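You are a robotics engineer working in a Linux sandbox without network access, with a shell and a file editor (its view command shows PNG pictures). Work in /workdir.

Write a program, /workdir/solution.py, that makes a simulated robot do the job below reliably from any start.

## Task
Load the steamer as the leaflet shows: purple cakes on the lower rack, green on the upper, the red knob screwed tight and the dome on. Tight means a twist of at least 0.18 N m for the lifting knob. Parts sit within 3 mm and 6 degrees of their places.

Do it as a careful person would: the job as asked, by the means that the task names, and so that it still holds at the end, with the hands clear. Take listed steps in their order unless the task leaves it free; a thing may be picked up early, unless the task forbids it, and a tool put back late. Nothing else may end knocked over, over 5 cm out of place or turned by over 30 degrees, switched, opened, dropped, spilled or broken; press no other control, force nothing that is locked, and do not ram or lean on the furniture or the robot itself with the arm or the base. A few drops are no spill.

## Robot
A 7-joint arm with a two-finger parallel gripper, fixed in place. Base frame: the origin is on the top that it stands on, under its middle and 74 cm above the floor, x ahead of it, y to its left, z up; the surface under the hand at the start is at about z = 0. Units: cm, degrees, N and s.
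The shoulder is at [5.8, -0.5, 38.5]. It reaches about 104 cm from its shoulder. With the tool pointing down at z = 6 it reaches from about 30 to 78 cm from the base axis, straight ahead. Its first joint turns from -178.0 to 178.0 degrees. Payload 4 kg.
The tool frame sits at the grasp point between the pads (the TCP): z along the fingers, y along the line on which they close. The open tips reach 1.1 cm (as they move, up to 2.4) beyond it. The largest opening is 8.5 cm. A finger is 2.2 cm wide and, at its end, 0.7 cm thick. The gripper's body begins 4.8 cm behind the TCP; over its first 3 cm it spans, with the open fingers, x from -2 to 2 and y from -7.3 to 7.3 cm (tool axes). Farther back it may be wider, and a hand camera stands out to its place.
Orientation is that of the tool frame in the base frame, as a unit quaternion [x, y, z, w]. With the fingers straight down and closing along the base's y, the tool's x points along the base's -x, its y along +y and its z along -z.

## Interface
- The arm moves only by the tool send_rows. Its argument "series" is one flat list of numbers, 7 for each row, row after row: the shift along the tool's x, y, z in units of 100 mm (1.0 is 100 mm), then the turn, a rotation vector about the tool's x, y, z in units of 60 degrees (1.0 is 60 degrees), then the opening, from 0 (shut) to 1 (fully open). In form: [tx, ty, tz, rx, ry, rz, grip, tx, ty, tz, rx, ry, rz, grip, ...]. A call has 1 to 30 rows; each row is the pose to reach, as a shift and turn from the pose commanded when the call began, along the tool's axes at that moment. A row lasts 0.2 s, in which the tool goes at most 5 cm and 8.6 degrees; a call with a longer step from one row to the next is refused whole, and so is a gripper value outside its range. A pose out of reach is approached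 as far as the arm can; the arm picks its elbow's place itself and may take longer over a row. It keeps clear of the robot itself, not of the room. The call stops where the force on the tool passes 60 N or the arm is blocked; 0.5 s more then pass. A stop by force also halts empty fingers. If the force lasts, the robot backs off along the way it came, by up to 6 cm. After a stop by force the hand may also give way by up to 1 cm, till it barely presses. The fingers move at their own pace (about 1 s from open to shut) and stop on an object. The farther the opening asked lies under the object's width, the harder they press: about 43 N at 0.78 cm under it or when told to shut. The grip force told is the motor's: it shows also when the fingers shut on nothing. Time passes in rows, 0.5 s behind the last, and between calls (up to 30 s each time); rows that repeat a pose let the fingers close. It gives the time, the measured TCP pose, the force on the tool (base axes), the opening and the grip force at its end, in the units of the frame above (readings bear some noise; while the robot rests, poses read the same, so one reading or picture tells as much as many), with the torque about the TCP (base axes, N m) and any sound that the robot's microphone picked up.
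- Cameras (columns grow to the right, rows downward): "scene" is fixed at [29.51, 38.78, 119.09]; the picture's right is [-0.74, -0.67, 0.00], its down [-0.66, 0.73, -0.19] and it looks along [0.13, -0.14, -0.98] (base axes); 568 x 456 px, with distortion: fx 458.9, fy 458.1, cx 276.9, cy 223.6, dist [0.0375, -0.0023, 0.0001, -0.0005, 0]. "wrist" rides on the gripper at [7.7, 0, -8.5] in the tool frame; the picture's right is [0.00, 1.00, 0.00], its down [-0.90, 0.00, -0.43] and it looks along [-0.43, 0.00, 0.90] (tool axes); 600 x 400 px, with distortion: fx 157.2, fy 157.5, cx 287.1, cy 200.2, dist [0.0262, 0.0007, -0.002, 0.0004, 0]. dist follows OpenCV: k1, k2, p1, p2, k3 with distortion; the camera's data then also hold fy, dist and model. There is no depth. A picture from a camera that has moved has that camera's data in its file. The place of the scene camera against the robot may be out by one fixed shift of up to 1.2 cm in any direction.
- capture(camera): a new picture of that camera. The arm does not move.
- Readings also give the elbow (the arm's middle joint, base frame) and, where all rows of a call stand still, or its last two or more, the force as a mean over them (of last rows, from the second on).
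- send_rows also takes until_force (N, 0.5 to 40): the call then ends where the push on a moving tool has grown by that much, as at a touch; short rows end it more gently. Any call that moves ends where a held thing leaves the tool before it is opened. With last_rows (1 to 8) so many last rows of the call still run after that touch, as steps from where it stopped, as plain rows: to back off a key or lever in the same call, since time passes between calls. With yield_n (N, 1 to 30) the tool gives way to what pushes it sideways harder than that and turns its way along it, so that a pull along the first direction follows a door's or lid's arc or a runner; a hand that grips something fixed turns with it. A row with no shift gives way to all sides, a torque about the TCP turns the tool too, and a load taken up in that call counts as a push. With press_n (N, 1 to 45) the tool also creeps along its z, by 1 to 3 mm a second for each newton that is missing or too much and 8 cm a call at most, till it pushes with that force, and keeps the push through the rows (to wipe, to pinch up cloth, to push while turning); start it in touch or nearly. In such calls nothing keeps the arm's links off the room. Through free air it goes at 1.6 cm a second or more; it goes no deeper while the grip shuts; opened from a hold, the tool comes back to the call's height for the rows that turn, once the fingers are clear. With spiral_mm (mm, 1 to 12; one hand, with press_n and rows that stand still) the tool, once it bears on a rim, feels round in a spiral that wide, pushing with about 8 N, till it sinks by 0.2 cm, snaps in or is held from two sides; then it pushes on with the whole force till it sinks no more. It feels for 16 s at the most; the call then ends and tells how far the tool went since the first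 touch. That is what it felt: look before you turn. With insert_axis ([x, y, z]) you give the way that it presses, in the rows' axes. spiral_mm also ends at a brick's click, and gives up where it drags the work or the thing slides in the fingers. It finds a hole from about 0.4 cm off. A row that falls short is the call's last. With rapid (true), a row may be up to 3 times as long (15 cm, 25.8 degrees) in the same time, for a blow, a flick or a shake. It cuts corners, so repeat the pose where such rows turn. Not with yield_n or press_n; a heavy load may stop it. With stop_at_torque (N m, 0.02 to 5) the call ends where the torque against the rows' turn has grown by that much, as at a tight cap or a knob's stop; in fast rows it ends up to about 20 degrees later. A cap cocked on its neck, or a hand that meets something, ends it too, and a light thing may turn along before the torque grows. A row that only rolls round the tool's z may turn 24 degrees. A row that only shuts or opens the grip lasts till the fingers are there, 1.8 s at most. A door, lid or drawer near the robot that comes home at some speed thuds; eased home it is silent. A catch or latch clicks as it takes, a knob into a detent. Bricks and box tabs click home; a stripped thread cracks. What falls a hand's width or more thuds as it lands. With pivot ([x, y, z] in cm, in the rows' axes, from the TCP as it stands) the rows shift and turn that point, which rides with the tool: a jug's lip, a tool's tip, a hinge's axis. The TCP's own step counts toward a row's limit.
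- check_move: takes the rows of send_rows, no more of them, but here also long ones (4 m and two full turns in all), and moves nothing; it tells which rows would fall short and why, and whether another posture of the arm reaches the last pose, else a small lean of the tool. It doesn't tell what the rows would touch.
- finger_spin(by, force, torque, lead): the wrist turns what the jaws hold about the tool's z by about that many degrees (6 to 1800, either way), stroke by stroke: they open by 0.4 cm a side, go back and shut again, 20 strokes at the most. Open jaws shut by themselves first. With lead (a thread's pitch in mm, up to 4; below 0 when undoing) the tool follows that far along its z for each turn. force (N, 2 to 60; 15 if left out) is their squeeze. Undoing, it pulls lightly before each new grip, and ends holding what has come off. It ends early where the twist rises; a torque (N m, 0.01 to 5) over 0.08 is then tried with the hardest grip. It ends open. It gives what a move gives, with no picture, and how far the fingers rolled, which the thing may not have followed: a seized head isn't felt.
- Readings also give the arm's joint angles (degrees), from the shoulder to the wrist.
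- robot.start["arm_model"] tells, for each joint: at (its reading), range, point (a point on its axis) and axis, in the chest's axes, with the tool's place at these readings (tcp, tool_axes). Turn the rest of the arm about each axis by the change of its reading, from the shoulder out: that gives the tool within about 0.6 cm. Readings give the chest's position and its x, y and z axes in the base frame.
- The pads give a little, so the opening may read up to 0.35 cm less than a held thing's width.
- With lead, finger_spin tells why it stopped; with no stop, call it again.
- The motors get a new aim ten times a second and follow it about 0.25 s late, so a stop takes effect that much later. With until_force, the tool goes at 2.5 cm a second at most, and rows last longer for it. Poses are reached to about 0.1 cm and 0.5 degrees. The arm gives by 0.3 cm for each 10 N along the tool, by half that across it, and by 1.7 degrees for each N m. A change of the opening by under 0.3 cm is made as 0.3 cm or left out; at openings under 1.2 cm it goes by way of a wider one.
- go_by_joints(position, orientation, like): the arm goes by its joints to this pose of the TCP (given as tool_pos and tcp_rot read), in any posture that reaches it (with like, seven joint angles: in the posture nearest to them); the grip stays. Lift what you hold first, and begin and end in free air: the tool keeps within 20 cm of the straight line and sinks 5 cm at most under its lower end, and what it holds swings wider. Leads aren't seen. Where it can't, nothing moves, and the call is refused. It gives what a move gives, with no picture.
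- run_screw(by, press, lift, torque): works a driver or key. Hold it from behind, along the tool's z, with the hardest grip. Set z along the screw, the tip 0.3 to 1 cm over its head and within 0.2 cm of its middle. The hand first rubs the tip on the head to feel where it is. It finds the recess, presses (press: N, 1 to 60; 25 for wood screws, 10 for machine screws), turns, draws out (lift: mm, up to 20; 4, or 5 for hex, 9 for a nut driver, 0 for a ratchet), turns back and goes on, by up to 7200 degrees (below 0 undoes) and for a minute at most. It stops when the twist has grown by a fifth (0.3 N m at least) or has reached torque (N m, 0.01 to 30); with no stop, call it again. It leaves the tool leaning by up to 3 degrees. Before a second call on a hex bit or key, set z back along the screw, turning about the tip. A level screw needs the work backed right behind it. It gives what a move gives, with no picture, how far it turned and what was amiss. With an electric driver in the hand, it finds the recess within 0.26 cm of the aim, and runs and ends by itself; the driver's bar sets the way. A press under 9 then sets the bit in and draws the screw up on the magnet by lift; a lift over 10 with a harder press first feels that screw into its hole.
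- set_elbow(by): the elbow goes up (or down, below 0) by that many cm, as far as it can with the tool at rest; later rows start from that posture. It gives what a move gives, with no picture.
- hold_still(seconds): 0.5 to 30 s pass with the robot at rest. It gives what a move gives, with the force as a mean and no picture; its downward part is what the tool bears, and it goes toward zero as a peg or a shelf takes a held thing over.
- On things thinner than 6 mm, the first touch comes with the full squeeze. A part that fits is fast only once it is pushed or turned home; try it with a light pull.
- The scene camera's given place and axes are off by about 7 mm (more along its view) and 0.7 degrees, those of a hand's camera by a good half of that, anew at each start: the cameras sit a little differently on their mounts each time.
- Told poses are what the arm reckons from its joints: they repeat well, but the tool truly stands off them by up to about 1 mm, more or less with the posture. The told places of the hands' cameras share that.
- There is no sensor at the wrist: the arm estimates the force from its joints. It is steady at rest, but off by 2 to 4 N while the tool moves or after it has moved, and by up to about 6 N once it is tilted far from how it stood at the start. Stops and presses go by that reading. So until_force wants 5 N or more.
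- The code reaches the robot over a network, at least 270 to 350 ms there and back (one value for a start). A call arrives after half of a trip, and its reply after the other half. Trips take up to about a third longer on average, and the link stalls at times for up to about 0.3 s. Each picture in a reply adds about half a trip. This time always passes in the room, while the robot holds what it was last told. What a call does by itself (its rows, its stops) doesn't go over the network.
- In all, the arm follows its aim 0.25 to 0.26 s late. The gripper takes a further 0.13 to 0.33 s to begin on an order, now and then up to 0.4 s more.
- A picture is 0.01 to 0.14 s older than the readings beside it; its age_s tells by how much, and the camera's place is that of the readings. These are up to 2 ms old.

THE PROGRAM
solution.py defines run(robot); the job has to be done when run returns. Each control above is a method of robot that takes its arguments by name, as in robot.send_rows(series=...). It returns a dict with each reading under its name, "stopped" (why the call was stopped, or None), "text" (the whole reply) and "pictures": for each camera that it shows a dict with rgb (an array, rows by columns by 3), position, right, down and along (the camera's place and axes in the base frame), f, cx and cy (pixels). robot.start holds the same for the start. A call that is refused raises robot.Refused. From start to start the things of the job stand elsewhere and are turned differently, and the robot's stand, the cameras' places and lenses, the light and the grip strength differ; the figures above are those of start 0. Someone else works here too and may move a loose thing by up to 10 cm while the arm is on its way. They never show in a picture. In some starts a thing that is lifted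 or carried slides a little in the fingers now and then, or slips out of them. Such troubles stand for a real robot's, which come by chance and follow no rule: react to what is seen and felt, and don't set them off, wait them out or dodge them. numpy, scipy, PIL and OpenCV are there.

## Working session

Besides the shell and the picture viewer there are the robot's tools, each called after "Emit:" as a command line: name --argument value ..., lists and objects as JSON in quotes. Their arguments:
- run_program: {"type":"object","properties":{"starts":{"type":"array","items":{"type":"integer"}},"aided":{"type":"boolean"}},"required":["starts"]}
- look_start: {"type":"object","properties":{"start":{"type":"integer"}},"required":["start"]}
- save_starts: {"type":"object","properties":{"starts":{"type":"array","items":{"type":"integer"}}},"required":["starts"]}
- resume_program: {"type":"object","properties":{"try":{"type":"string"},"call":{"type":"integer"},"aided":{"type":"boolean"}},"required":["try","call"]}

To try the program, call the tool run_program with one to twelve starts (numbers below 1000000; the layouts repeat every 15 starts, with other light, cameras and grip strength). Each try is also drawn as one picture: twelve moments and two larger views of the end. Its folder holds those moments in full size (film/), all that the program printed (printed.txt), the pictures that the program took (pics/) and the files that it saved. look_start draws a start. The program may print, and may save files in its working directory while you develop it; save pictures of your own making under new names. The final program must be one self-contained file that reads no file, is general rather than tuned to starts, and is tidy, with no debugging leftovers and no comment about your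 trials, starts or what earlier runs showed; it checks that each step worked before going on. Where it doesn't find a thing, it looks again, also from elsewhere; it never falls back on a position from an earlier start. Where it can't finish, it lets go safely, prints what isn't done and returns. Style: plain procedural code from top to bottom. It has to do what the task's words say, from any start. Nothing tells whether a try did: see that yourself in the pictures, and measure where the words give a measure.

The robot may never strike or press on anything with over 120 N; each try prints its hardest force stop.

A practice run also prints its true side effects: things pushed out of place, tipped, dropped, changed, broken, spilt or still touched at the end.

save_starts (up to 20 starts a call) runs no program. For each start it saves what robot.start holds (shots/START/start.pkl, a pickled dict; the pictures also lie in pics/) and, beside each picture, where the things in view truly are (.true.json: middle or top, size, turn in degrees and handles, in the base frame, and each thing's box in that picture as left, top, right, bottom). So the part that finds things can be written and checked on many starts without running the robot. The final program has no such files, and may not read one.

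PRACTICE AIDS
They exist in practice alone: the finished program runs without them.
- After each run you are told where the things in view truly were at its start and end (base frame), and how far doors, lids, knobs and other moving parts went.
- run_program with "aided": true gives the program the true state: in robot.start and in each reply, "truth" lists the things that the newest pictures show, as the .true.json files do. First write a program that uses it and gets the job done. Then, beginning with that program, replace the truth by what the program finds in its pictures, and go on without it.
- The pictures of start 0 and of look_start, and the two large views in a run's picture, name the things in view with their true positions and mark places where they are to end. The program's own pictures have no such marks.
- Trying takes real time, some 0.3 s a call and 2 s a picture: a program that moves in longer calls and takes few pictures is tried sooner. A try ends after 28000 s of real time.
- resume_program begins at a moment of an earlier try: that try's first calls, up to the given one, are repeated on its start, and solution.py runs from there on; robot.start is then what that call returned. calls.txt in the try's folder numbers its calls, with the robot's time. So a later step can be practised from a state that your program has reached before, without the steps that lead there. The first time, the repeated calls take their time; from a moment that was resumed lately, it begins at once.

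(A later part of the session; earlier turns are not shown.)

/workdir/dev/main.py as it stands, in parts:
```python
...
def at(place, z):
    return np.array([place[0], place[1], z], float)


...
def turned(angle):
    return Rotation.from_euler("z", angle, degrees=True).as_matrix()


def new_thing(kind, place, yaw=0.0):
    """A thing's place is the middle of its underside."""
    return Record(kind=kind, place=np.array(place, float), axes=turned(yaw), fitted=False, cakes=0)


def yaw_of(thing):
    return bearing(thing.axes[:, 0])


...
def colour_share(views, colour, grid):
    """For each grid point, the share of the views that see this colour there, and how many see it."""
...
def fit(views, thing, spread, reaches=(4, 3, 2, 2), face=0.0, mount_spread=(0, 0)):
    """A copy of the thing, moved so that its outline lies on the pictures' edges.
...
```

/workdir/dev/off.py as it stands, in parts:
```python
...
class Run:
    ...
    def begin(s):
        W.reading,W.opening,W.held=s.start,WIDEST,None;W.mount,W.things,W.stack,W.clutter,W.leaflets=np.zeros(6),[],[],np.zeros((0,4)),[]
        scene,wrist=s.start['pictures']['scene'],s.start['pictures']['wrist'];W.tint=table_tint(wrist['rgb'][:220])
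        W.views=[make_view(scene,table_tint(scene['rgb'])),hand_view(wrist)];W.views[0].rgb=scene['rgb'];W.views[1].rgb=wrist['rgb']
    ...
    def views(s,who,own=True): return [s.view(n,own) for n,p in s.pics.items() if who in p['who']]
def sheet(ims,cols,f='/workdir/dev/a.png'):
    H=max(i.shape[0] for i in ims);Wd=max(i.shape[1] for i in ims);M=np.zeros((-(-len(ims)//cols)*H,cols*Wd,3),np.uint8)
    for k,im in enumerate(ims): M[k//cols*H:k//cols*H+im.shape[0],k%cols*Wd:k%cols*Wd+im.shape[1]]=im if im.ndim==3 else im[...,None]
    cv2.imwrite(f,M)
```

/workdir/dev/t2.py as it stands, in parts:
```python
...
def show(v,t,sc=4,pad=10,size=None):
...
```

```bash
cd /workdir/dev; cat src/e_survey.py src/f_hand.py
```

```text
# ---------------------------------------------------------------- the survey

def find_walls(views):
    """Take walls to stand all along the table's outline, except where the floor shows beyond it."""
    W.table, W.walls = find_table(views), []
    corners = np.c_[W.table, np.zeros(len(W.table))]
    for a, b in zip(corners, np.roll(corners, -1, 0)):
        inward = toward(bearing(b - a) + 90)
        inward *= np.sign(inward @ (corners.mean(0) - a))
        beyond = np.array([np.linspace(a, b, 20) - out * inward for out in (4, 8)])
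        if colour_share(views, "floor", beyond)[0].mean() < 0.15:
            W.walls.append(plane(inward, a)[None])


def survey(turn=0):
    """Pictures of the whole table from above, taken only where the hand is known to have room."""
    views = []
    angles = np.arange(-120, 91, 30) + turn
    posts = [(33, angle, -10) for angle in angles[::-1]] + [(58, angle, 20) for angle in angles]
    for _ in range(2):
        for radius, angle, lean in list(posts):
            for nearer in (0, 6, 12):
                goal = stance(SHOULDER + (radius - nearer) * toward(angle), 31, angle, lean)
                over_table = cv2.pointPolygonTest(W.table.astype(np.float32), tuple(goal[:2]), True) > -4
                if over_table and reachable(goal, 1) and clearance([goal], WIDEST)[0] > 2 and way_to(goal):
                    travel(goal)
                    views.append(look())
                    posts.remove((radius, angle, lean))
                    find_walls(W.views + views)
                    break
    return views


def find_leaflets(views):
    """The leaflets on their stands. A leaflet's place is the middle of its foot, and it leans back along its x."""
    grid = level_grid((45, 0), 90, 1.0)
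    paper = colour_share(views, "grey", grid)[0] - colour_share(views, "table", grid)[0]
    x, y = np.meshgrid(*[np.arange(-28, 29)] * 2)
    best, yaws = np.full(paper.shape, -1.0), np.zeros(paper.shape)
    for yaw in range(0, 360, 3):
        back, side = x * toward(yaw)[0] + y * toward(yaw)[1], abs(y * toward(yaw)[0] - x * toward(yaw)[1])
        areas = [(1, (back > 0) & (back < 3) & (side < 20.5)), (1, (back > 0) & (back < 12) & (side < 19)),
                 (-1, (back < 0) & (back > -2) & (side < 20.5)), (-1, (abs(back - 1) < 2) & (abs(side - 23) < 1.5))]
        score = cv2.filter2D(paper, -1, np.mean([sign * area / area.sum() for sign, area in areas], 0))
        best, yaws = np.maximum(best, score), np.where(score > best, yaw, yaws)
    leaflets = []
    for place, score in peaks(best, grid, 3, 35):
        if score > 0.56:
            yaw = yaws.flat[np.linalg.norm(grid - place, axis=-1).argmin()]
            tries = [fit(views, new_thing("leaflet", place + side * toward(yaw + 90), yaw), (2, 2, 0, 0, 0, 3),
                         (10, 8, 6, 4, 3, 2), mount_spread=(0.2, 0.2)) for side in (-5, -2.5, 0, 2.5, 5)]
            leaflets.append(max(tries, key=lambda found: found.quality))
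    return leaflets


def find_clutter(views):
    """Posts for all that stands on the table and is not known; each is as high as the views leave possible."""
    grid = level_grid((45, 0), 75, 1.5)
    solid, tops = on_table(grid, 2.5), np.zeros(grid.shape[:2])
    for z in np.arange(0.5, 14, 1.5):
        share, count = colour_share(views, "table", grid + z * UP)
        solid &= (count > 0.9) & (share < 0.12) & (colour_share(views, "floor", grid + z * UP)[0] < (0.5 if z > 4 else 2))
        tops[solid] = z + 1.5
    W.clutter = np.c_[grid[..., :2].reshape(-1, 2), np.full(tops.size, 1.2), tops.ravel()][tops.ravel() > 0]


def take_stock(views):
    """Find the leaflets and the parts that are not in the steamer yet; gives the kinds that are missing."""
    W.leaflets = leaflets = find_leaflets(views)
    corners = np.array([(x, y, z) for x, z in ((-1, 0), (-1, 1), (14.5, 27.5), (19, 0)) for y in (-22, 22)])
    W.things, missing = list(W.stack), []
    views = without(views, [leaflet.place + corners @ leaflet.axes.T for leaflet in leaflets] + [body_points(thing) for thing in W.stack])
    grid = level_grid((45, 0), 75, 0.5)
    for kind, number, least in KIT:
        free = on_table(grid, 2)
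        for thing in W.things:
            free &= np.linalg.norm(grid - at(thing.place, 0), axis=-1) > radius_of(thing.kind) + (2.1 if thing.kind == "pan" else 0.6)
        remote = 0.002 * np.linalg.norm(grid - W.things[0].place, axis=-1) if W.things else 0 * free
        number -= sum(thing.kind == kind for thing in W.stack)
        for place, score in peaks(evidence(views, kind, grid) * free * (1 - remote), grid, number, 1.8 * radius_of(kind)):
            if score < 0.9 * least:
                missing.append(kind)
                continue
            W.things.append(new_thing(kind, place))
            if kind in ("pan", "dome"):
                views = without(views, [body_points(W.things[-1])])
    if "pan" not in missing and not W.stack and leaflets:
        pan = W.things[0]
        pan.axes = min(leaflets, key=lambda leaflet: apart(leaflet.place, pan.place)).axes @ turned(-90)
    find_clutter(without(views, [thing.place + (body_points(thing) - thing.place) * 1.25 for thing in W.things]))
    return missing


def search_table():
    """Survey the table, and again from other places while parts are missing."""
    views = []
    for turn in (0, 15):
        views += survey(turn)
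        if not take_stock(views):
            break
    return views


def viewpoint(target, face, back, z, choices=(0,)):
    """A free stance, about this far behind a target and near this face, from which the camera sees it."""
    for turn in choices:
        for rise, nearer in ((0, 0), (4, 0), (0, 5), (4, 5), (4, -4), (4, 10), (9, 0)):
            hand = stance(target - back * toward(face + turn) - nearer * toward(heading(target)), z + rise, face + turn)
            if (abs(to_polar(hand)[3]) < 160 and reachable(hand, 0.5)
                    and clearance([hand], W.opening, None, W.held and W.held.load)[0] > 1.0 and way_to(hand)):
                return hand
    return None


def views_round(thing, posts):
    """Views of a thing from several sides; posts are (face against the thing's heading, distance behind it, height)."""
    views = []
    for turn, back, z in posts:
        hand = viewpoint(thing.place, heading(thing.place) + turn, back, z, (0, -0.3 * turn))
        if hand is not None:
            travel(hand)
            views.append(look())
    return views


def relocate(thing, views):
    """Move a thing to where the views show one of its kind near by; tells whether they do."""
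    grid = level_grid(thing.place, 14, 0.25) + thing.place[2] * UP
    away = np.linalg.norm(grid - thing.place, axis=-1)
    score = evidence(views, thing.kind, grid) * (1 - 0.015 * away)
    for other in W.things:
        if other is not thing and (other not in W.stack or thing not in W.stack):
            score *= np.linalg.norm(grid - at(other.place, thing.place[2]), axis=-1) > radius_of(other.kind)
    place, best = peaks(score, grid, 1, radius_of(thing.kind))[0]
    if best > 0.3:
        thing.place = place
    return best > 0.3


def calibrate():
    """Find how the hand camera sits on its mount, from views of a rack from all round."""
    posts = [(-120, 3, 14), (-80, 3, 7), (-30, 5, 18), (0, 4, 8), (40, 3, 13), (80, 3, 7), (120, 3, 14)]
    for _ in range(2):
        for rack in sorted(loose("rack"), key=lambda rack: abs(apart(rack.place, SHOULDER) - 50)):
            views = views_round(rack, posts)
            if len(views) < 4 or not relocate(rack, views):
                continue
            found = fit_any_yaw(views, rack, (1, 1, 0, 0, 0, 10), 72, reaches=(12, 10, 8, 6, 4, 3, 2, 2), mount_spread=(0.6, 0.6))
            dbg("calibrate", len(views), found.place, found.mount, found.quality)
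            if found.quality > 0.7:
                W.mount = found.mount
                return
            relocate(rack, views[-2:])
    raise Trouble("the hand camera could not be calibrated")


def loose(kind):
    return [thing for thing in W.things if thing.kind == kind and thing not in W.stack]


# ---------------------------------------------------------------- picking up and setting down

FACES = np.arange(-160, 161, 10)


def holding(place, face):
    """The stance with this face that has the held thing upright at a place."""
    up = W.held.grip_axes[:, 2]
    lean = np.degrees(np.arctan2(up[0], -up[2]))
    return np.r_[place - attitude(face, lean) @ W.held.grip_place, face, lean]


def held_yaw():
    """The held thing's yaw against the hand's face."""
    return bearing(attitude(0, holding(UP, 0)[4]) @ W.held.grip_axes[:, 0])


def carried():
    """The held thing, with its pose brought up to date."""
    place, axes = tool_pose()
    W.held.place, W.held.axes = place + axes @ W.held.grip_place, axes @ W.held.grip_axes
    return W.held


def attach(thing, place, axes):
    """Take a thing to be in the fingers, with this pose."""
    tool_place, tool_axes = tool_pose()
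    thing.grip_place, thing.grip_axes = (place - tool_place) @ tool_axes, tool_axes.T @ axes
    radius = radius_of(thing.kind)
    disc = np.vstack([circle(r, 0, int(4 * r) + 6) for r in np.arange(radius, 0, -1.5)])
    thing.load = np.c_[thing.grip_place + disc @ thing.grip_axes.T, np.zeros(len(disc))]
    W.held = thing


def grasp_stance(thing, face, lean):
    height, beyond = GRIPS[thing.kind][:2]
    return np.r_[thing.place + height * thing.axes[:, 2] - beyond * attitude(face, lean)[:, 2], face, lean]


def choose_grasp(thing, suits):
    """The most upright grasp that has room; where there is a choice, one that suits the placing."""
    opening, options = GRIPS[thing.kind][3], []
    for lean in (0, 10, -10, 20, -20, 30, 40, 45, 50, 55, 60, 65):
        for turn in FACES if lean < 40 else np.arange(-160, 161, 2.5):
            hand = grasp_stance(thing, heading(thing.place) + turn, lean)
            column = [raised(hand, rise) for rise in (0, 1.5, 3, 5)]
            if abs(to_polar(hand)[3]) < 165 and all(reachable(step) for step in column):
                room = clearance(column, opening, thing).min()
                awkward = (abs(turn) / 300 + abs(lean) / 50 + ramp(abs(arm_posture(hand)[0][5]), 20, 0)
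                           + 0.3 * (not reachable(hand, 0.6)))
                if room > -0.2:
                    options.append((3 * min(room, 1.0) + (lean == 0 and suits(yaw_of(thing) - hand[3])) - awkward, hand))
        if max([merit for merit, _ in options], default=0) > 2:
            break
    for _, hand in sorted(options, key=lambda option: -option[0])[:25]:
        if way_to(raised(hand, 5), thing):
            return hand
    raise Trouble(f"there is no room to grip the {thing.kind}")


def measure(thing, view):
    """Measure a loose thing in a close view; tells whether it is there."""
    views = without([view], [body_points(other) for other in W.things if other.kind in ("pan", "dome") and other is not thing])
    if not relocate(thing, views):
        return False
    if thing.kind == "rack":
        found = fit_any_yaw([view], thing, (1, 1, 0, 0, 0, 10), 72)
    else:
        found = fit([view], thing, (1, 1, 0, 0, 0, 0), (6, 4, 3, 2, 2))
    dbg("measure", thing.kind, thing.place, found.place, found.quality)
    thing.fitted = found.quality > 0.5
    if thing.fitted:
        thing.place, thing.axes = found.place, turned(strip_direction(view, found)) if "cake" in thing.kind else found.axes
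    return True


def pick(thing, suits):
    """Look at a thing from close by, grip it and lift it."""
    _, _, thing.width, opening, grip = GRIPS[thing.kind]
    set_fingers(opening)
    for _ in range(5):
        hand = choose_grasp(thing, suits)
        travel(raised(hand, 5), thing)
        expected = thing.place
        if not measure(thing, look()):
            raise Trouble(f"the {thing.kind} is not where it was")
        if thing.fitted and apart(expected, thing.place) < 1.2:
            break
    else:
        raise Trouble(f"the {thing.kind} does not stand as it should")
    hand = choose_grasp(thing, suits) if hand[4] == 0 else grasp_stance(thing, *hand[3:])
    travel(raised(hand, 5), thing)
    shift(raised(hand, 3))
    if shift(hand, 0.5, guard=10):
        raise Trouble(f"the fingers met something beside the {thing.kind}")
    set_fingers(grip)
    if abs(W.reading["finger_gap"] - thing.width) > 0.3:
        set_fingers(opening)
        raise Trouble(f"the fingers did not get hold of the {thing.kind}")
    across = tool_pose()[1][:, 1]
    attach(thing, thing.place - across * ((thing.place - tool_pose()[0]) @ across), thing.axes)
    shift(raised(hand_now(), 5), 1.0)


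def check_grip():
    """Measure how the held thing lies in the fingers now."""
    thing, view = carried(), look()
    spread = {"rack": (0.3, 0.1, 0.3, 1, 5, 5)}.get(thing.kind, (0.3, 0.05, 0.3, 0, 0, 0))
    tries = [fit([view], copy_of(thing, axes=turned(turn) @ thing.axes), spread, (6, 4, 3, 2, 2), hand_now()[3])
             for turn in ((0, -8, 8, -16, 16) if thing.kind == "rack" else (0,))]
    found = max(tries, key=lambda found: found.quality)
    dbg("grip", thing.kind, thing.grip_place, (found.place - thing.place) @ tool_pose()[1], tilt_of(found), wrap(yaw_of(found) - yaw_of(thing)), found.quality)
    if found.quality > 0.6 and thing.kind == "rack":
        attach(thing, found.place, found.axes)


def let_go(opening):
    thing, W.held = carried(), None
    set_fingers(opening)
    return thing


def set_down():
    """Stand the held thing on a free spot where the hand can take it from straight above."""
    thing = carried()
    grid = level_grid(SHOULDER + [20, 0, 0], 50, 2.0)
    span = np.linalg.norm(grid - at(SHOULDER, 0), axis=-1)
    spots = grid[on_table(grid, radius_of(thing.kind) + 4) & (span > 32) & (span < 66)]
    room = room_around(np.c_[spots, np.full(len(spots), radius_of(thing.kind))])
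    merit = 8 * np.minimum(room, 5) - np.linalg.norm(spots - thing.place, axis=1)
    for index in np.argsort(-merit)[:60]:
        for turn in sorted(FACES[::3], key=lambda turn: abs(turn - to_polar(hand_now())[3])):
            hand = holding(spots[index], heading(spots[index]) + turn)
            column = [raised(hand, rise) for rise in (0, 2, 5)]
            if (room[index] > 1 and all(reachable(step, 1) and abs(arm_posture(step)[0][5]) > 15 for step in column)
                    and clearance(column, GRIPS[thing.kind][3]).min() > 0.8 and way_to(column[-1])):
                travel(column[-1])
                check_grip()
                hand = holding(spots[index], hand[3])
                shift(raised(hand, 1.2), 1.0, guard=10)
                shift(raised(hand, 0.02), 0.15, guard=6)
                let_go(GRIPS[thing.kind][3])
                thing.place, thing.axes = at(thing.place, 0), turned(yaw_of(thing))
                shift(raised(hand_now(), 5), 1.0)
                return
    raise Trouble(f"there is no free spot for the {thing.kind}")


def take(kind, suits=lambda yaw: True):
    """Get a thing of a kind into an upright grip; suits tells which yaws against the hand's face will do."""
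    if not loose(kind):
        raise Trouble(f"no {kind} is to be seen")
    thing = min(loose(kind), key=lambda thing: apart(thing.place, W.stack[0].place))
    for _ in range(3):
        pick(thing, suits)
        if abs(hand_now()[4]) < 3 and suits(held_yaw()):
            return thing
        set_down()
    raise Trouble(f"no grip on the {kind} suits its place")
```

```bash
cd /workdir/dev; cat src/g_job.py src/z_run.py; cat dbg.py off.py t2.py tr.sh
```

```text
# ---------------------------------------------------------------- the steamer

def measure_pan():
    """Measure the pan from all round; what is in it goes with it."""
    pan = W.stack[0]
    for _ in range(3):
        views = views_round(pan, [(turn, 4, 18.5) for turn in (-130, -45, 45, 130)])
        views = without(views, [body_points(thing) for thing in W.stack[1:] if thing.place[2] > 8])
        found = fit_any_yaw(views, fit(views, pan, (1, 1, 0, 0, 0, 0), (8, 6, 4)), (1, 1, 0, 0, 0, 10), 180)
        dbg("pan", len(views), found.place, yaw_of(found), found.quality)
        if found.quality > 0.6:
            pan.place, pan.axes = found.place, turned(yaw_of(pan) + wrap(yaw_of(found) - yaw_of(pan), 180))
            return
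    raise Trouble("the pan cannot be measured")


def racks():
    return [thing for thing in W.stack if thing.kind == "rack"]


def inspect(face):
    """Look into the steamer, and measure its top rack or else the pan; gives the view."""
    pan, held = W.stack[0], W.held
    back = max(7.5, radius_of(held.kind) + 4) if held else 7.5
    z = ROD + 1.8 + (held.grip_place[2] if held else 2.4)
    hand = viewpoint(pan.place, face, back, z, sorted(FACES, key=abs))
    if hand is None:
        raise Trouble("there is no room to look into the steamer")
    travel(hand)
    view = without([look()], [body_points(carried())] if held else [])[0]
    top = racks()[-1] if racks() else pan
    guess = copy_of(top, place=at(pan.place, top.place[2]), axes=turned(yaw_of(top)))
    found = fit([view], guess, (0.3, 0.3, 0, 0, 0, 1) if top is pan else (0.05, 0.05, 0, 1, 1, 3))
    dbg("inspect", top.kind, found.place, found.place - top.place, tilt_of(found), wrap(yaw_of(found) - yaw_of(pan), 72), found.quality)
    if top is not pan and found.quality > 0.4:
        top.place, top.axes = found.place, found.axes
    return view


def free_faces(place, opening):
    """The faces with which the hand has room to go down to a TCP place and open there."""
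    faces = heading(place) + FACES
    return [face for face in faces if reachable(stance(place, place[2], face), 0.5)
            and clearance([stance(place, place[2] + rise, face) for rise in (0, 2, 4, 7)], opening).min() > 0.1]


def over_rod(face):
    """Bring the held thing over the rod."""
    inspect(face)
    travel(holding(at(W.stack[0].place, ROD + 1.8), face))
    check_grip()
    shift(holding(at(W.stack[0].place, ROD + 0.7), face), 0.5)


def lower_to(z, step):
    """Lower the held thing straight down till its underside is at a height; tells whether it touched first."""
    return shift(raised(hand_now(), z - carried().place[2]), step, guard=6)


def slide_on_rod(face, low):
    """Thread the held thing on the rod, feeling for the bore where it catches, and lower it."""
    over_rod(face)
    for _ in range(5):
        touched = carried().place[2] > ROD - 2 and lower_to(ROD - 2.2, 0.2) or lower_to(low, 0.6)
        if not touched or carried().place[2] < low + 0.4:
            return
        note(W.robot.send_rows(series=rows_for([hand_now()] * 2), press_n=6, spiral_mm=4 if carried().place[2] > ROD - 0.6 else 2))
        if carried().place[2] < low + 0.4:
            return
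    raise Trouble(f"the {W.held.kind} does not go on the rod")


def leave(thing, seat, opening):
    """Let go of a thing that has reached its seat, and lift the hand out of the steamer."""
    let_go(opening)
    thing.place, thing.axes = seat, turned(yaw_of(thing))
    W.stack.append(thing)
    shift(stance(hand_now(), max(ROD + 4.2, hand_now()[2] + 4), *hand_now()[3:]), 1.5)


def load_spacer(z):
    spacer, seat = take("spacer"), at(W.stack[0].place, z)
    slide_on_rod(heading(seat), max(z + 0.1, 4.5))
    leave(spacer, at(W.stack[0].place, z), 3.2)
    view = inspect(heading(seat))
    found = fit([view], spacer, (0.05, 0.05, 0.3, 0, 0, 0))
    dbg("seated", found.place - spacer.place, found.quality)


def turn_rack(yaw):
    """Turn the rack, held on the rod, till it shows this yaw against the pan."""
    for _ in range(3):
        check_grip()
        off = wrap(yaw_of(W.stack[0]) + yaw - yaw_of(carried()), 72)
        if abs(off) < 0.7:
            return
        shift(hand_now() + [0, 0, 0, off, 0])


def load_rack(z, yaw):
    pan = W.stack[0]
    rack = take("rack")
    check_grip()
    face = heading(pan.place) + wrap(yaw_of(pan) + yaw - held_yaw() - heading(pan.place), 72)
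    slide_on_rod(face, max(z + 0.1, 5.3))
    turn_rack(yaw)
    leave(rack, at(pan.place, z), 3.2)
    inspect(face)


def load_cake(kind, hole):
    pan, rack = W.stack[0], racks()[-1]

    def seat():
        return rack.place + rack.axes @ (hole - SUNK * UP)

    faces = free_faces(seat() + 3.9 * UP, 5.6)

    def faces_for(yaw):
        return [face + off for face in faces for off in [wrap(yaw_of(pan) - yaw - face, 180)] if abs(off) < 5.5]

    cake = take(kind, lambda yaw: bool(faces_for(yaw)))
    face = min(faces_for(held_yaw()), key=lambda face: abs(face - heading(pan.place)))
    inspect(face)
    travel(holding(at(seat(), ROD + 1.8), face))
    shift(holding(seat() + 4.5 * UP, face))
    check_grip()
    shift(holding(seat() + 2.2 * UP, face))
    lower_to(seat()[2] + 0.4, 0.3)
    leave(cake, seat(), 5.6)
    rack.cakes += 1
    view = inspect(face)
    cake.place, cake.axes = seat(), rack.axes @ turned(yaw_of(cake) - yaw_of(rack))
    found = fit([view], cake, (0.3, 0.3, 0.1, 0, 0, 0))
    dbg("seated", found.place - cake.place, wrap(strip_direction(view, found) - yaw_of(pan), 180), found.quality)


def screw_knob():
    pan = W.stack[0]
    knob = take("knob")
    over_rod(heading(pan.place) - 60)
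    lower_to(ROD - 1.0, 0.1)
    W.held, stops = None, 0
    for _ in range(8):
        note(W.robot.finger_spin(by=720, force=15, torque=0.33, lead=1.25))
        stops += "twist" in (W.reading["stopped"] or "")
        if stops == 2:
            break
    W.opening = 5.0
    set_fingers(5.0)
    knob.place, knob.axes = at(pan.place, 12.4), np.eye(3)
    W.stack.append(knob)
    shift(raised(hand_now(), 4), 1.0)
    inspect(hand_now()[3])


def put_dome():
    pan = W.stack[0]
    dome = take("dome")
    face = heading(pan.place)
    travel(holding(at(pan.place, 16.8), face))
    check_grip()
    shift(holding(at(pan.place, 16), face))
    lower_to(5.5, 1.0)
    lower_to(3.2, 0.2)
    leave(dome, at(pan.place, 3.4), 5.8)


def persist(step, *details):
    """Do a step; after trouble, clear the hand, look over the table and begin the step anew."""
    for tries_left in (3, 2, 1, 0):
        try:
            return step(*details)
        except Trouble as trouble:
            print(f"Trouble: {trouble}.")
            dbg("TROUBLE", trouble)
            if not tries_left:
                raise
        shift(raised(hand_now(), max(4, 18 - hand_now()[2])), 1.0, guard=15)
        if W.held:
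            set_down()
        set_fingers(WIDEST)
        search_table()


def run(robot):
    start = robot.start
    W.robot, W.reading, W.opening, W.held = robot, start, WIDEST, None
    W.mount, W.things, W.stack, W.clutter, W.leaflets = np.zeros(6), [], [], np.zeros((0, 4)), []
    scene, wrist = start["pictures"]["scene"], start["pictures"]["wrist"]
    W.tint = table_tint(wrist["rgb"][:220])
    W.views = [make_view(scene, table_tint(scene["rgb"])), hand_view(wrist)]
    find_walls(W.views)
    shift(stance(hand_now(), 31, *hand_now()[3:]))
    views = search_table()
    calibrate()
    take_stock(views)
    W.stack = [W.things[0]]
    measure_pan()
    for kind, z, yaw in (("purple cake", 1.6, 0), ("green cake", 7.0, 36)):
        persist(load_spacer, z)
        persist(load_rack, z + 3.1, yaw)
        for hole in HOLES:
            persist(load_cake, kind, hole)
    persist(screw_knob)
    persist(put_dome)


# ---- development logging
import pickle as _pk, time as _tm, traceback as _tb
np.set_printoptions(precision=2, suppress=True, linewidth=170)
_run = run
_log = open('trace.txt', 'w')
def dbg(*a): print(*a, file=_log, flush=True)
class _Spy:
    def __init__(s, r): s.r = r; s.start = r.start; s.Refused = r.Refused; s.n = 0; s.pics = {}
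    def __getattr__(s, name):
        def f(**kw):
            s.n += 1
            who = '>'.join(fr.name for fr in _tb.extract_stack()[:-1] if 'solution' in fr.filename and fr.name not in ('run', '<module>'))
            try: r = getattr(s.r, name)(**kw)
            except s.r.Refused as e:
                dbg(s.n, who, name, 'REFUSED', e, kw); raise
            if name == 'capture':
                s.pics[s.n] = dict(pic={k: v for k, v in r['pictures'][kw['camera']].items() if k != 'rgb'}, reading={k: v for k, v in W.reading.items() if k not in ('pictures', 'truth')}, mount=W.mount.copy(), truth=r.get('truth'), who=who, tint=W.tint)
                dbg(s.n, who, 'capture')
                if W.held and r.get('truth'):
                    T = r['truth']['things'] if isinstance(r['truth'], dict) else r['truth']; p, R = tool_pose()
                    t = min(T, key=lambda t: np.linalg.norm(np.array(t['centre']) - p))
                    dbg('     TRUTH held', t['name'], (np.array(t['centre']) - p) @ R, 'tilt', t['tilt'], 'yaw', round(wrap(t['yaw'] - hand_now()[3])))
            elif name == 'check_move': dbg(s.n, who, 'check', r['text'][:200].replace('\n', '|'))
            else:
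                old = W.reading; W.reading = r; h = hand_now(); W.reading = old
                extra = [l[:110] for l in r['text'].split('\n') if l.split(':')[0] not in ('clock', 'tool_pos', 'tcp_rot', 'contact_force', 'torque', 'finger_gap', 'grip_force', 'joint angles', 'elbow', 'chest position', 'chest axes', "joints allow a turn about the tool's z of", 'mean force', 'truth')]
                dbg(s.n, who, name if name != 'send_rows' else len(kw['series']) // 7, {k: round(v, 2) for k, v in kw.items() if isinstance(v, (int, float))} or '', 't%.0f' % r['clock'], h, np.round(r['joint angles']).astype(int), 'F', r['contact_force'], r['finger_gap'], r['grip_force'], extra or '')
            return r
        return f
def run(robot):
    spy = _Spy(robot); t = _tm.process_time()
    try: _run(spy)
    finally:
        _pk.dump(dict(pics=spy.pics, start={k: v for k, v in robot.start.items()}), open('log.pkl', 'wb')); dbg('cpu', _tm.process_time() - t)
import sys,pickle,glob,json,os;sys.path.insert(0,'/workdir/dev')
os.system('cat /workdir/dev/src/*.py > /workdir/dev/main.py')
import main
from main import *
main.dbg=print
np.set_printoptions(precision=2,suppress=True,linewidth=200)
def things(t): return [] if t is None else (t['things'] if isinstance(t,dict) else t)
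class Run:
    def __init__(s,d):
        s.d=d=glob.glob(f'/workdir/runs/{d}*')[0];L=pickle.load(open(d+'/log.pkl','rb'));s.start=L['start'];s.pics=L['pics']
        files=sorted(f for f in glob.glob(d+'/pics/*.png') if not os.path.basename(f).startswith('000'))
        assert len(files)==len(s.pics),(len(files),len(s.pics))
        s.file=dict(zip(s.pics,files));s.truth={}
        for t in things(s.start.get('truth'))+[t for p in s.pics.values() if 'survey' in p['who'] for t in things(p['truth'])]: s.truth[(t['name'],*t['centre'])]=t
        s.truth=list(s.truth.values())
    def begin(s):
        W.reading,W.opening,W.held=s.start,WIDEST,None;W.mount,W.things,W.stack,W.clutter,W.leaflets=np.zeros(6),[],[],np.zeros((0,4)),[]
        scene,wrist=s.start['pictures']['scene'],s.start['pictures']['wrist'];W.tint=table_tint(wrist['rgb'][:220])
        W.views=[make_view(scene,table_tint(scene['rgb'])),hand_view(wrist)];W.views[0].rgb=scene['rgb'];W.views[1].rgb=wrist['rgb']
    def view(s,n,own=True):
        p=s.pics[n];W.reading=p['reading']
        if own: W.mount=p['mount'];W.tint=p['tint']
        rgb=cv2.imread(s.file[n])[:,:,::-1].copy();v=hand_view(dict(p['pic'],rgb=rgb));v.rgb=rgb;v.truth=things(p['truth']);v.n=n;return v
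    def views(s,who,own=True): return [s.view(n,own) for n,p in s.pics.items() if who in p['who']]
def sheet(ims,cols,f='/workdir/dev/a.png'):
    H=max(i.shape[0] for i in ims);Wd=max(i.shape[1] for i in ims);M=np.zeros((-(-len(ims)//cols)*H,cols*Wd,3),np.uint8)
    for k,im in enumerate(ims): M[k//cols*H:k//cols*H+im.shape[0],k%cols*Wd:k%cols*Wd+im.shape[1]]=im if im.ndim==3 else im[...,None]
    cv2.imwrite(f,M)
from off import *
import time
def old(f):
    r=pickle.load(open('/workdir/runs/'+f+'.pkl','rb'));c=r['pictures']['wrist'];W.reading=r['reading']
    v=hand_view(c);v.rgb=c['rgb'];v.truth=things(r.get('truth'));return v
def show(v,t,sc=4,pad=10,size=None):
    rows=outline(v,shape(t),t.place,t.axes,getattr(t,'mount',None));A=rows[:,3:5]
    B=project(v,body_points(t));B=np.clip(B,0,[599,399])
    x0,y0=np.maximum(B.min(0)-pad,0).astype(int);x1,y1=(B.max(0)+pad).astype(int)
    if size: sc=size/max(x1-x0,y1-y0)
    im=cv2.resize((255*(v.rgb[y0:y1,x0:x1,::-1]/255.)**.6).astype(np.uint8),None,fx=sc,fy=sc,interpolation=cv2.INTER_CUBIC)
    for u in A[::2]: cv2.circle(im,tuple(np.round(((u-[x0,y0]+.5)*sc-.5)*8).astype(int)),8,(0,0,255),-1,cv2.LINE_AA,3)
    cv2.putText(im,'%s %.2f'%(getattr(v,'n',''),getattr(t,'quality',0)),(2,14),0,.5,(0,255,255))
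    return im
if __name__=='__main__':
    r=Run('012_start0');r.begin()
    V=[old('006_start0/cal%d'%i) for i in range(8)];t0=time.time()
    c=dict(centre=(60.5,30.6))
    t=fit_any_yaw(V,new_thing('rack',at(c['centre'],0)+[.4,-.4,0]),(1,1,0,0,0,10),72,reaches=(10,8,6,4,3,2,2),mount_spread=(.6,.6))
    print(t.place,yaw_of(t),t.mount,t.quality,np.load('m0.npy'),time.time()-t0);W.mount=t.mount;ims=[]
    for n,kind,p in(('cup','purple cake',(38.3,37.7)),('knob','knob',(48.1,47.9)),('dome','dome',(44.5,-20.5)),('spac','spacer',(58,45)),('pan','pan',(52.3,7.2))):
        for i in range(4):
            v=old('006_start0/%s%d'%(n,i));f=fit([v],new_thing(kind,at(p,0)+[.3,-.3,0],-133),(.5,.5,0,0,0,5*(kind=='pan')));print(n,v.hand,f.place,'%.1f %.2f'%(yaw_of(f),f.quality),strip_direction(v,f) if n=='cup' else '');ims.append(show(v,f,size=300))
        print([(t['centre'],t['yaw']) for t in r.truth if apart(t['centre'],p)<1])
    sheet(ims,5)
#!/bin/bash
# tr.sh run [pattern]: compact trace
f=$(ls -d /workdir/runs/$1* | head -1)/trace.txt
grep -E "${2:-.}" $f | sed -E -e 's/\[[-0-9 ]*\] F/F/' -e 's/([0-9]\.[0-9]{2})[0-9]+/\1/g' | tr -s ' ' | cut -c1-${3:-170}
```

```bash
cd /workdir; ls; ls runs | tail -12; ls runs/016_start4* ; cat runs/016_start4*/printed.txt | head -30; ls dev; ls start0/pics
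```

```text
__pycache__
dev
pics
runs
shots
solution.py
start0
012_start7
012_start9
013_start13
013_start14
013_start4
013_start9
014_start0
015_start0
016_start1
016_start2
016_start3
016_start4
calls.txt
film
film.png
log.pkl
pics
printed.txt
solution.py
trace.txt
a.png
b.png
c1.py
c2.py
c3.py
cam.py
col.py
dbg.py
fit.py
h1.py
h2.py
h3.py
h4.py
hand.py
k.py
lay.py
layp.png
leaf.py
leafp.png
lib0.py
lib1.py
m0.npy
m_scene_0.png
m_scene_12.png
m_scene_6.png
m_wrist_0.png
m_wrist_12.png
m_wrist_6.png
main.py
mk.sh
mont.py
off.py
plate.py
src
t0.py
t1.py
t2.py
t3.py
t4.py
t5.py
t6.py
tr.sh
up.py
000_scene.json
000_scene.png
000_wrist.json
000_wrist.png
```

View /workdir/start0/pics/000_scene.png

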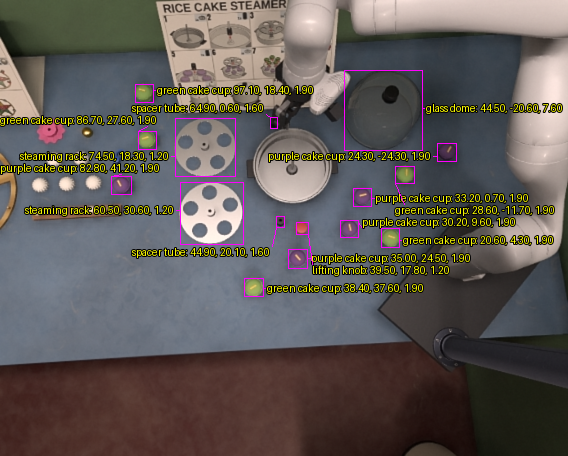

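View /workdir/dev/leafp.png

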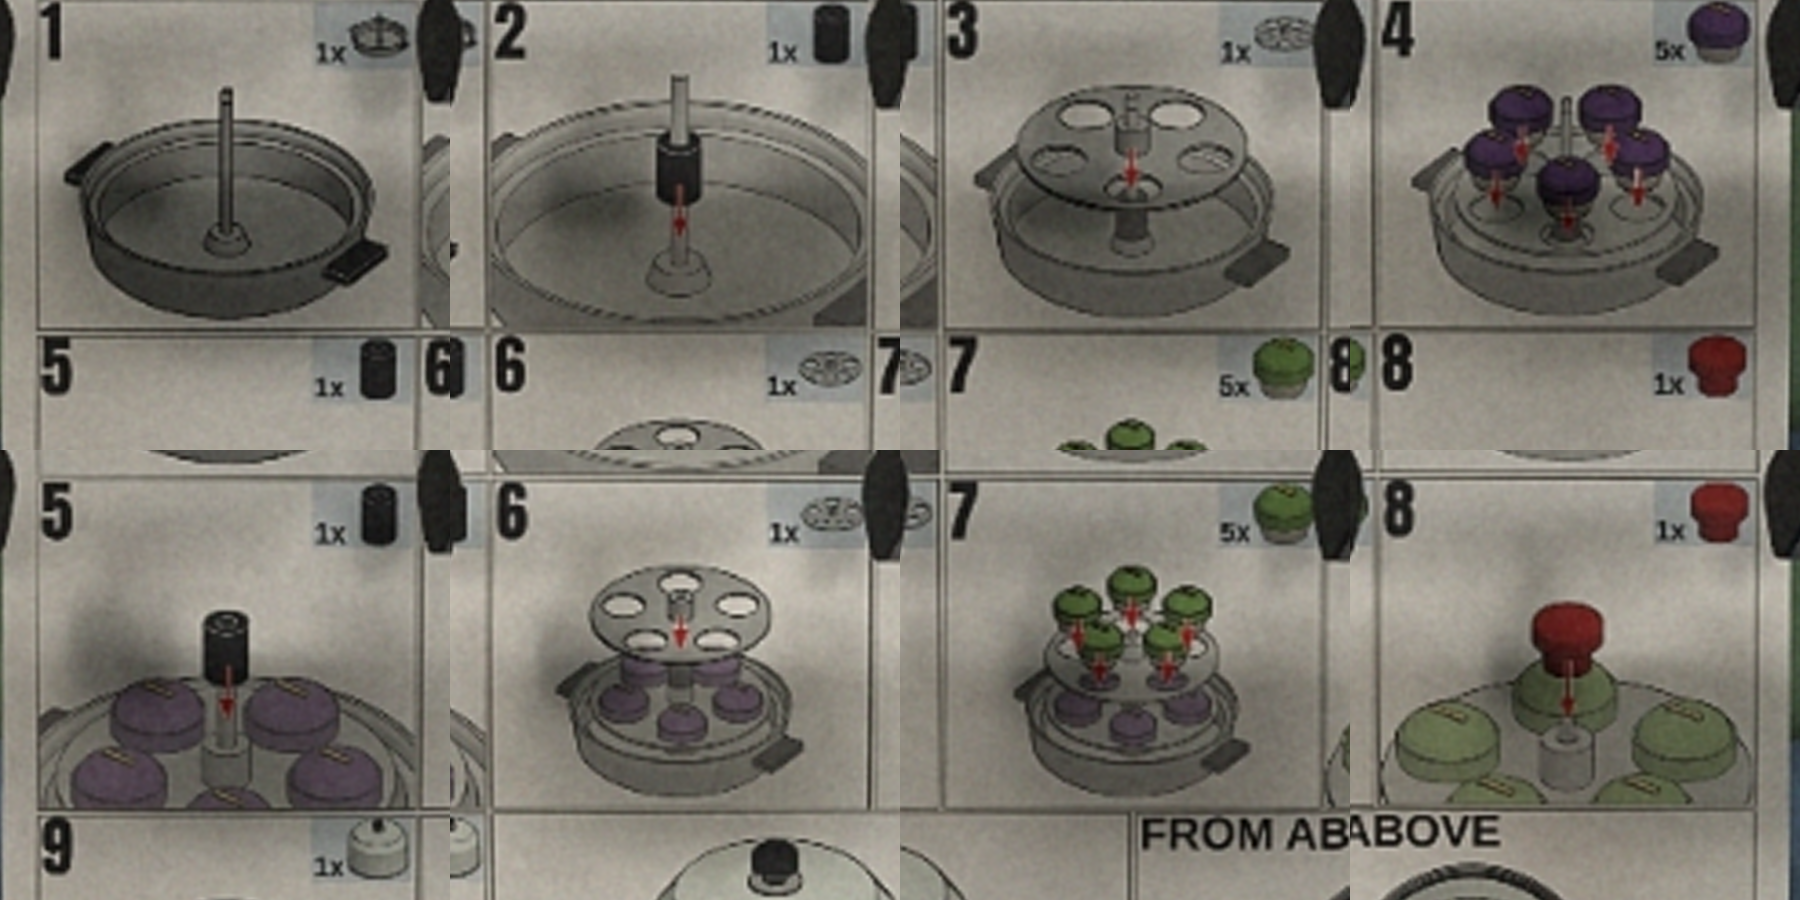

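```bash
cd /workdir; dev/tr.sh 016_start4 'put_dome|screw_knob|grip dome|measure dome|TRUTH held (glass|lift)' 200 | tail -50
```

```text
482 persist>screw_knob>take>pick>set_fingers 1 t924 [ 30.01 22.27 8.69 -87.64 9.98] F [-1.4, 1.3, 0.3] 5.04 0.0 
483 persist>screw_knob>take>pick>travel>sweep 12 t928 [ 30. 22.12 8.66 -22.4 4.92] F [-0.5, 2.6, 1.7] 5.04 0.1 
484 persist>screw_knob>take>pick>travel>sweep 12 t931 [29.93 21.97 8.69 42.82 0.19] F [0.1, 2.1, 1.0] 5.04 0.1 
485 persist>screw_knob>take>pick>travel>sweep set_elbow {'by': 2.04} t934 [29.92 21.98 8.69 42.71 0.19] F [-2.0, 1.6, 0.4] 5.04 0.0 
486 persist>screw_knob>take>pick>look capture
487 persist>screw_knob>take>pick>shift 1 t936 [30.04 22.08 6.61 42.71 -0.19] F [-2.3, 1.1, -0.5] 5.04 0.2 
488 persist>screw_knob>take>pick>shift 7 {'until_force': 10} t938 [30.06 22.08 3.63 42.71 0.08] F [-1.2, 1.5, 0.8] 5.04 0.0 
489 persist>screw_knob>take>pick>set_fingers 1 t940 [30.05 22.06 3.64 42.71 0.08] F [-0.9, 1.4, 0.8] 3.16 20.2 
490 persist>screw_knob>take>pick>shift 6 t942 [30.01 22.13 8.65 42.71 -0.15] F [-2.9, 2.2, 1.7] 3.16 21.0 
491 persist>screw_knob>over_rod>inspect>travel>sweep 6 t944 [30.02 22.07 18.85 42.56 -0.19] F [-2.0, 2.6, 0.6] 3.16 20.3 
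492 persist>screw_knob>over_rod>inspect>travel>sweep 16 t948 [ 37.62 10.6 18.73 -17.14 -0.18] F [-1.0, 2.8, 0.5] 3.16 21.2 
493 persist>screw_knob>over_rod>inspect>travel>sweep 16 t953 [ 39.99 -3.24 18.89 -76.35 0.16] F [0.4, 0.8, 0.3] 3.16 20.8 
494 persist>screw_knob>over_rod>inspect>look capture
 TRUTH held lifting knob [-0.04 -0.02 2.39] tilt 0 yaw 82
495 persist>screw_knob>over_rod>travel>sweep 5 t955 [ 41.74 -10.54 18.94 -76.19 0.16] F [-0.1, 1.8, 0.5] 3.16 20.3 
496 persist>screw_knob>over_rod>check_grip>look capture
 TRUTH held lifting knob [-0.06 0.03 2.44] tilt 0 yaw 82
497 persist>screw_knob>over_rod>shift 3 t957 [ 41.79 -10.54 17.73 -76.67 0.09] F [-0.6, 1.6, 1.0] 3.16 20.8 
498 persist>screw_knob>lower_to>shift 17 {'until_force': 6} t961 [ 41.73 -10.63 16.75 -76.67 0.09] F [-1.8, 2.3, 0.7] 3.16 20.9 ['stopped in row 13: the force on the tool changed by as much as was ask
499 persist>screw_knob finger_spin {'by': 720, 'force': 15, 'torque': 0.33, 'lead': 1.25} t1024 [ 41.72 -10.54 16.58 -76.35 0.19] F [1.3, -0.9, -0.3] 4.72 0.0 ['fingers rolled: 720.0', 'strokes: 6']
500 persist>screw_knob finger_spin {'by': 720, 'force': 15, 'torque': 0.33, 'lead': 1.25} t1087 [ 41.71 -10.54 16.38 -76.77 0.55] F [-2.5, 1.8, 2.4] 4.72 0.1 ['fingers rolled: 720.0', 'strokes: 6']
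501 persist>screw_knob finger_spin {'by': 720, 'force': 15, 'torque': 0.33, 'lead': 1.25} t1152 [ 41.74 -10.54 16.18 -77.09 0.25] F [-1.2, 1.8, 0.9] 4.72 0.1 ['fingers rolled: 720.0', 'strokes: 6']
502 persist>screw_knob finger_spin {'by': 720, 'force': 15, 'torque': 0.33, 'lead': 1.25} t1166 [ 41.76 -10.54 16.18 260.18 0.55] F [-0.6, 0.6, -1.0] 4.72 0.1 ['fingers rolled: 11.0', 'strokes: 2', 's
503 persist>screw_knob finger_spin {'by': 720, 'force': 15, 'torque': 0.33, 'lead': 1.25} t1179 [ 41.76 -10.54 16.19 259.45 0.57] F [-1.0, 1.7, -0.2] 4.72 0.0 ['fingers rolled: 1.0', 'strokes: 2', 'st
504 persist>screw_knob>set_fingers 1 t1181 [ 41.76 -10.54 16.18 259.45 0.57] F [-1.2, 1.8, -0.1] 5.01 0.1 
505 persist>screw_knob>shift 5 t1182 [ 41.75 -10.55 20.23 259.45 0.65] F [-1.2, 2.9, -0.6] 5.01 0.0 
506 persist>screw_knob>inspect>travel>sweep 4 t1184 [ 43.12 -3.18 20.14 259.29 0.16] F [-1.4, 1.1, -0.1] 5.01 0.1 
507 persist>screw_knob>inspect>travel>sweep set_elbow {'by': 1.4} t1186 [ 43.13 -3.24 20.18 259.29 0.07] F [0.1, 3.7, 0.7] 5.01 0.0 
508 persist>screw_knob>inspect>travel>sweep 2 t1187 [ 43.15 -3.17 17.61 259.29 0.09] F [-1.1, 2.0, -0.5] 5.01 0.1 
509 persist>screw_knob>inspect>look capture
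510 persist>put_dome>take>pick>set_fingers 1 t1190 [ 43.14 -3.17 17.64 259.29 0.09] F [-1.0, 2.1, -0.4] 5.8 0.0 
511 persist>put_dome>take>pick>travel>sweep 2 t1191 [ 43.14 -3.15 20.2 259.29 0.07] F [0.3, 2.4, 0.6] 5.8 0.0 
512 persist>put_dome>take>pick>travel>sweep 15 t1195 [ 33.79 -42.38 20.01 -56.72 -0.52] F [-1.6, 2.9, -1.2] 5.8 0.1 
513 persist>put_dome>take>pick>look capture
measure dome [ 34. -43.2 0. ] [ 33.9 -42.78 0. ] 0.51
514 persist>put_dome>take>pick>travel>sweep 2 t1197 [ 33.88 -42.79 20.18 -56.82 0.01] F [-1.8, 3.1, 1.0] 5.8 0.0 
515 persist>put_dome>take>pick>shift 1 t1198 [ 33.89 -42.78 18.23 -56.82 0.26] F [-1.8, 2.7, -0.5] 5.8 0.1 
516 persist>put_dome>take>pick>shift 7 {'until_force': 10} t1200 [ 33.95 -42.77 15.14 -56.82 0.26] F [2.4, 1.1, 1.0] 5.8 0.0 
517 persist>put_dome>take>pick>set_fingers 1 t1202 [ 33.94 -42.8 15.19 -57.13 0.09] F [-1.1, 0.8, 1.3] 3.56 43.4 
518 persist>put_dome>take>pick>shift 5 t1204 [ 33.97 -42.74 20.14 -57.23 0.01] F [0.5, 1.7, -4.4] 3.56 42.4 
519 persist>put_dome>travel>sweep 7 t1207 [ 33.93 -42.75 32.01 -57.13 -0.21] F [1.1, 0.5, -4.3] 3.56 42.1 
520 persist>put_dome>travel>sweep 18 t1211 [ 41.71 -10.57 31.89 -16.1 0.28] F [0.9, 0.8, -2.9] 3.56 43.1 
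521 persist>put_dome>check_grip>look capture
 TRUTH held glass dome [-0.74 0.09 7.59] tilt 0 yaw -176
grip dome [-0.07 0. 15.19] [ 0.59 0.08 -0.68] 0.64 0.0 0.48
522 persist>put_dome>shift 1 t1213 [ 41.83 -10.65 31.17 -16.68 -0.28] F [-0.2, 2.5, -3.6] 3.56 43.2 
523 persist>put_dome>lower_to>shift 11 {'until_force': 6} t1218 [ 41.85 -10.66 20.64 -16.68 -0.19] F [-1.1, 2.1, -1.0] 3.56 42.8 
524 persist>put_dome>lower_to>shift 12 {'until_force': 6} t1221 [ 41.93 -10.68 19.57 -16.68 -0.05] F [-1.3, 0.9, -1.4] 3.56 42.7 ['stopped in row 9: the force on the tool changed by as much as was ask
525 persist>put_dome>leave>let_go>set_fingers 1 t1222 [ 41.92 -10.68 19.57 -16.68 -0.05] F [0.1, 1.5, 2.2] 5.76 0.1 
526 persist>put_dome>leave>shift 3 t1224 [ 41.82 -10.64 23.55 -16.79 -0.08] F [0.2, 1.2, 0.8] 5.76 0.1 
```

```bash
cd /workdir/dev; cat > p1.py <<'E'
from t2 import *
ims=[]
for name in ('015_start0','016_start1','016_start2','016_start3','016_start4'):
    r=Run(name);r.begin();V=r.views('measure_pan')[:4]
    t=[t for t in r.truth if 'pan' in t['name'] or 'steamer' in t['name']][0]
    pan=fit(V,new_thing('pan',at(t['centre'],0)+[.3,.3,0]),(1,1,0,0,0,0),(8,6,4))
    yaws=np.arange(0,180,2.)
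    pad=np.array([(x,y,3.6) for x in(-11.7,-11.1,11.1,11.7) for y in np.linspace(-2,2,9)])
    P=np.array([pan.place+pad@turned(y).T for y in yaws])
    b=colour_share(V,'black',P)[0].mean(1);tb=colour_share(V,'table',P)[0].mean(1);s=b-tb
    print(name,t['name'],t['yaw']%180,yaws[b.argmax()],yaws[s.argmax()],np.round(s[::5],1))
    f=fit(V,new_thing('pan',pan.place,yaws[s.argmax()]),(1,1,0,0,0,3));print('   ',f.place,yaw_of(f),f.quality,t['centre'])
    ims+=[show(v,f,size=380) for v in V]
sheet(ims,4)
E
python3 p1.py
```

```text
Traceback (most recent call last):
  File "/workdir/dev/p1.py", line 5, in <module>
    t=[t for t in r.truth if 'pan' in t['name'] or 'steamer' in t['name']][0]
      ~~~~~~~~~~~~~~~~~~~~~~~~~~~~~~~~~~~~~~~~~~~~~~~~~~~~~~~~~~~~~~~~~~~~^^^
IndexError: list index out of range
```

```bash
cd /workdir/dev; python3 -c "
from off import *
for n in ('015_start0','016_start1'):
    r=Run(n);print({t['name'] for t in r.truth}); print(r.truth[:1])
"; ls ../shots; python3 -c "
import json,glob
print(open(glob.glob('/workdir/shots/3/pics/*scene*.true.json')[0]).read()[:1500])"
```

```text
{'glass dome', 'spacer tube', 'purple cake cup', 'lifting knob', 'green cake cup', 'steaming rack'}
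[{'name': 'spacer tube', 'centre': [44.9, 20.1, 1.6], 'size': [2.2, 2.2, 3.1], 'yaw': 22.0, 'tilt': 0, 'foot_top_z': [0.0, 3.1]}]
{'glass dome', 'spacer tube', 'purple cake cup', 'lifting knob', 'green cake cup', 'steaming rack'}
[{'name': 'spacer tube', 'centre': [57.2, -11.4, 1.6], 'size': [2.2, 2.2, 3.1], 'yaw': -143.0, 'tilt': 0, 'foot_top_z': [0.0, 3.1]}]
0
1
10
11
12
13
14
2
3
4
5
6
7
8
9
{"time_s": 0.0, "things": [{"name": "spacer tube", "centre": [24.1, 22.2, 1.6], "size": [2.2, 2.2, 3.1], "yaw": -90.0, "tilt": 0, "foot_top_z": [0.0, 3.1], "box": [341, 185, 350, 197]}, {"name": "steaming rack", "centre": [64.0, 42.9, 1.2], "size": [16.6, 16.7, 2.3], "yaw": -135.0, "tilt": 0, "foot_top_z": [0.0, 2.3], "box": [193, 281, 262, 351]}, {"name": "purple cake cup", "centre": [42.1, 29.3, 1.9], "size": [4.7, 4.7, 3.8], "yaw": -172.0, "tilt": 0, "foot_top_z": [0.0, 3.9], "box": [283, 226, 301, 245]}, {"name": "purple cake cup", "centre": [32.1, 5.2, 1.9], "size": [4.7, 4.7, 3.8], "yaw": -116.0, "tilt": 0, "foot_top_z": [0.0, 3.9], "box": [288, 137, 304, 154]}, {"name": "purple cake cup", "centre": [73.7, 58.4, 1.9], "size": [4.7, 4.7, 3.8], "yaw": -161.0, "tilt": 0, "foot_top_z": [0.0, 3.9], "box": [196, 383, 218, 406]}, {"name": "purple cake cup", "centre": [33.1, 18.2, 1.9], "size": [4.7, 4.7, 3.8], "yaw": 169.0, "tilt": 0, "foot_top_z": [0.0, 3.9], "box": [301, 179, 318, 196]}, {"name": "purple cake cup", "centre": [38.6, 36.3, 1.9], "size": [4.7, 4.7, 3.8], "yaw": 139.0, "tilt": 0, "foot_top_z": [0.0, 3.9], "box": [305, 246, 324, 265]}, {"name": "spacer tube", "centre": [51.7, 38.6, 1.6], "size": [2.2, 2.2, 3.1], "yaw": -55.0, "tilt": 0, "foot_top_z": [0.0, 3.1], "box": [265, 276, 274, 287]}, {"name": "steaming rack", "centre": [77.6, 29.3, 1.2], "size": [16.6, 16.7, 2.3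], "yaw": -138.0, "tilt": 0, "foot_top_z": [0.0, 2.3], "box": [126, 250, 194, 317]}, {"name": "
```

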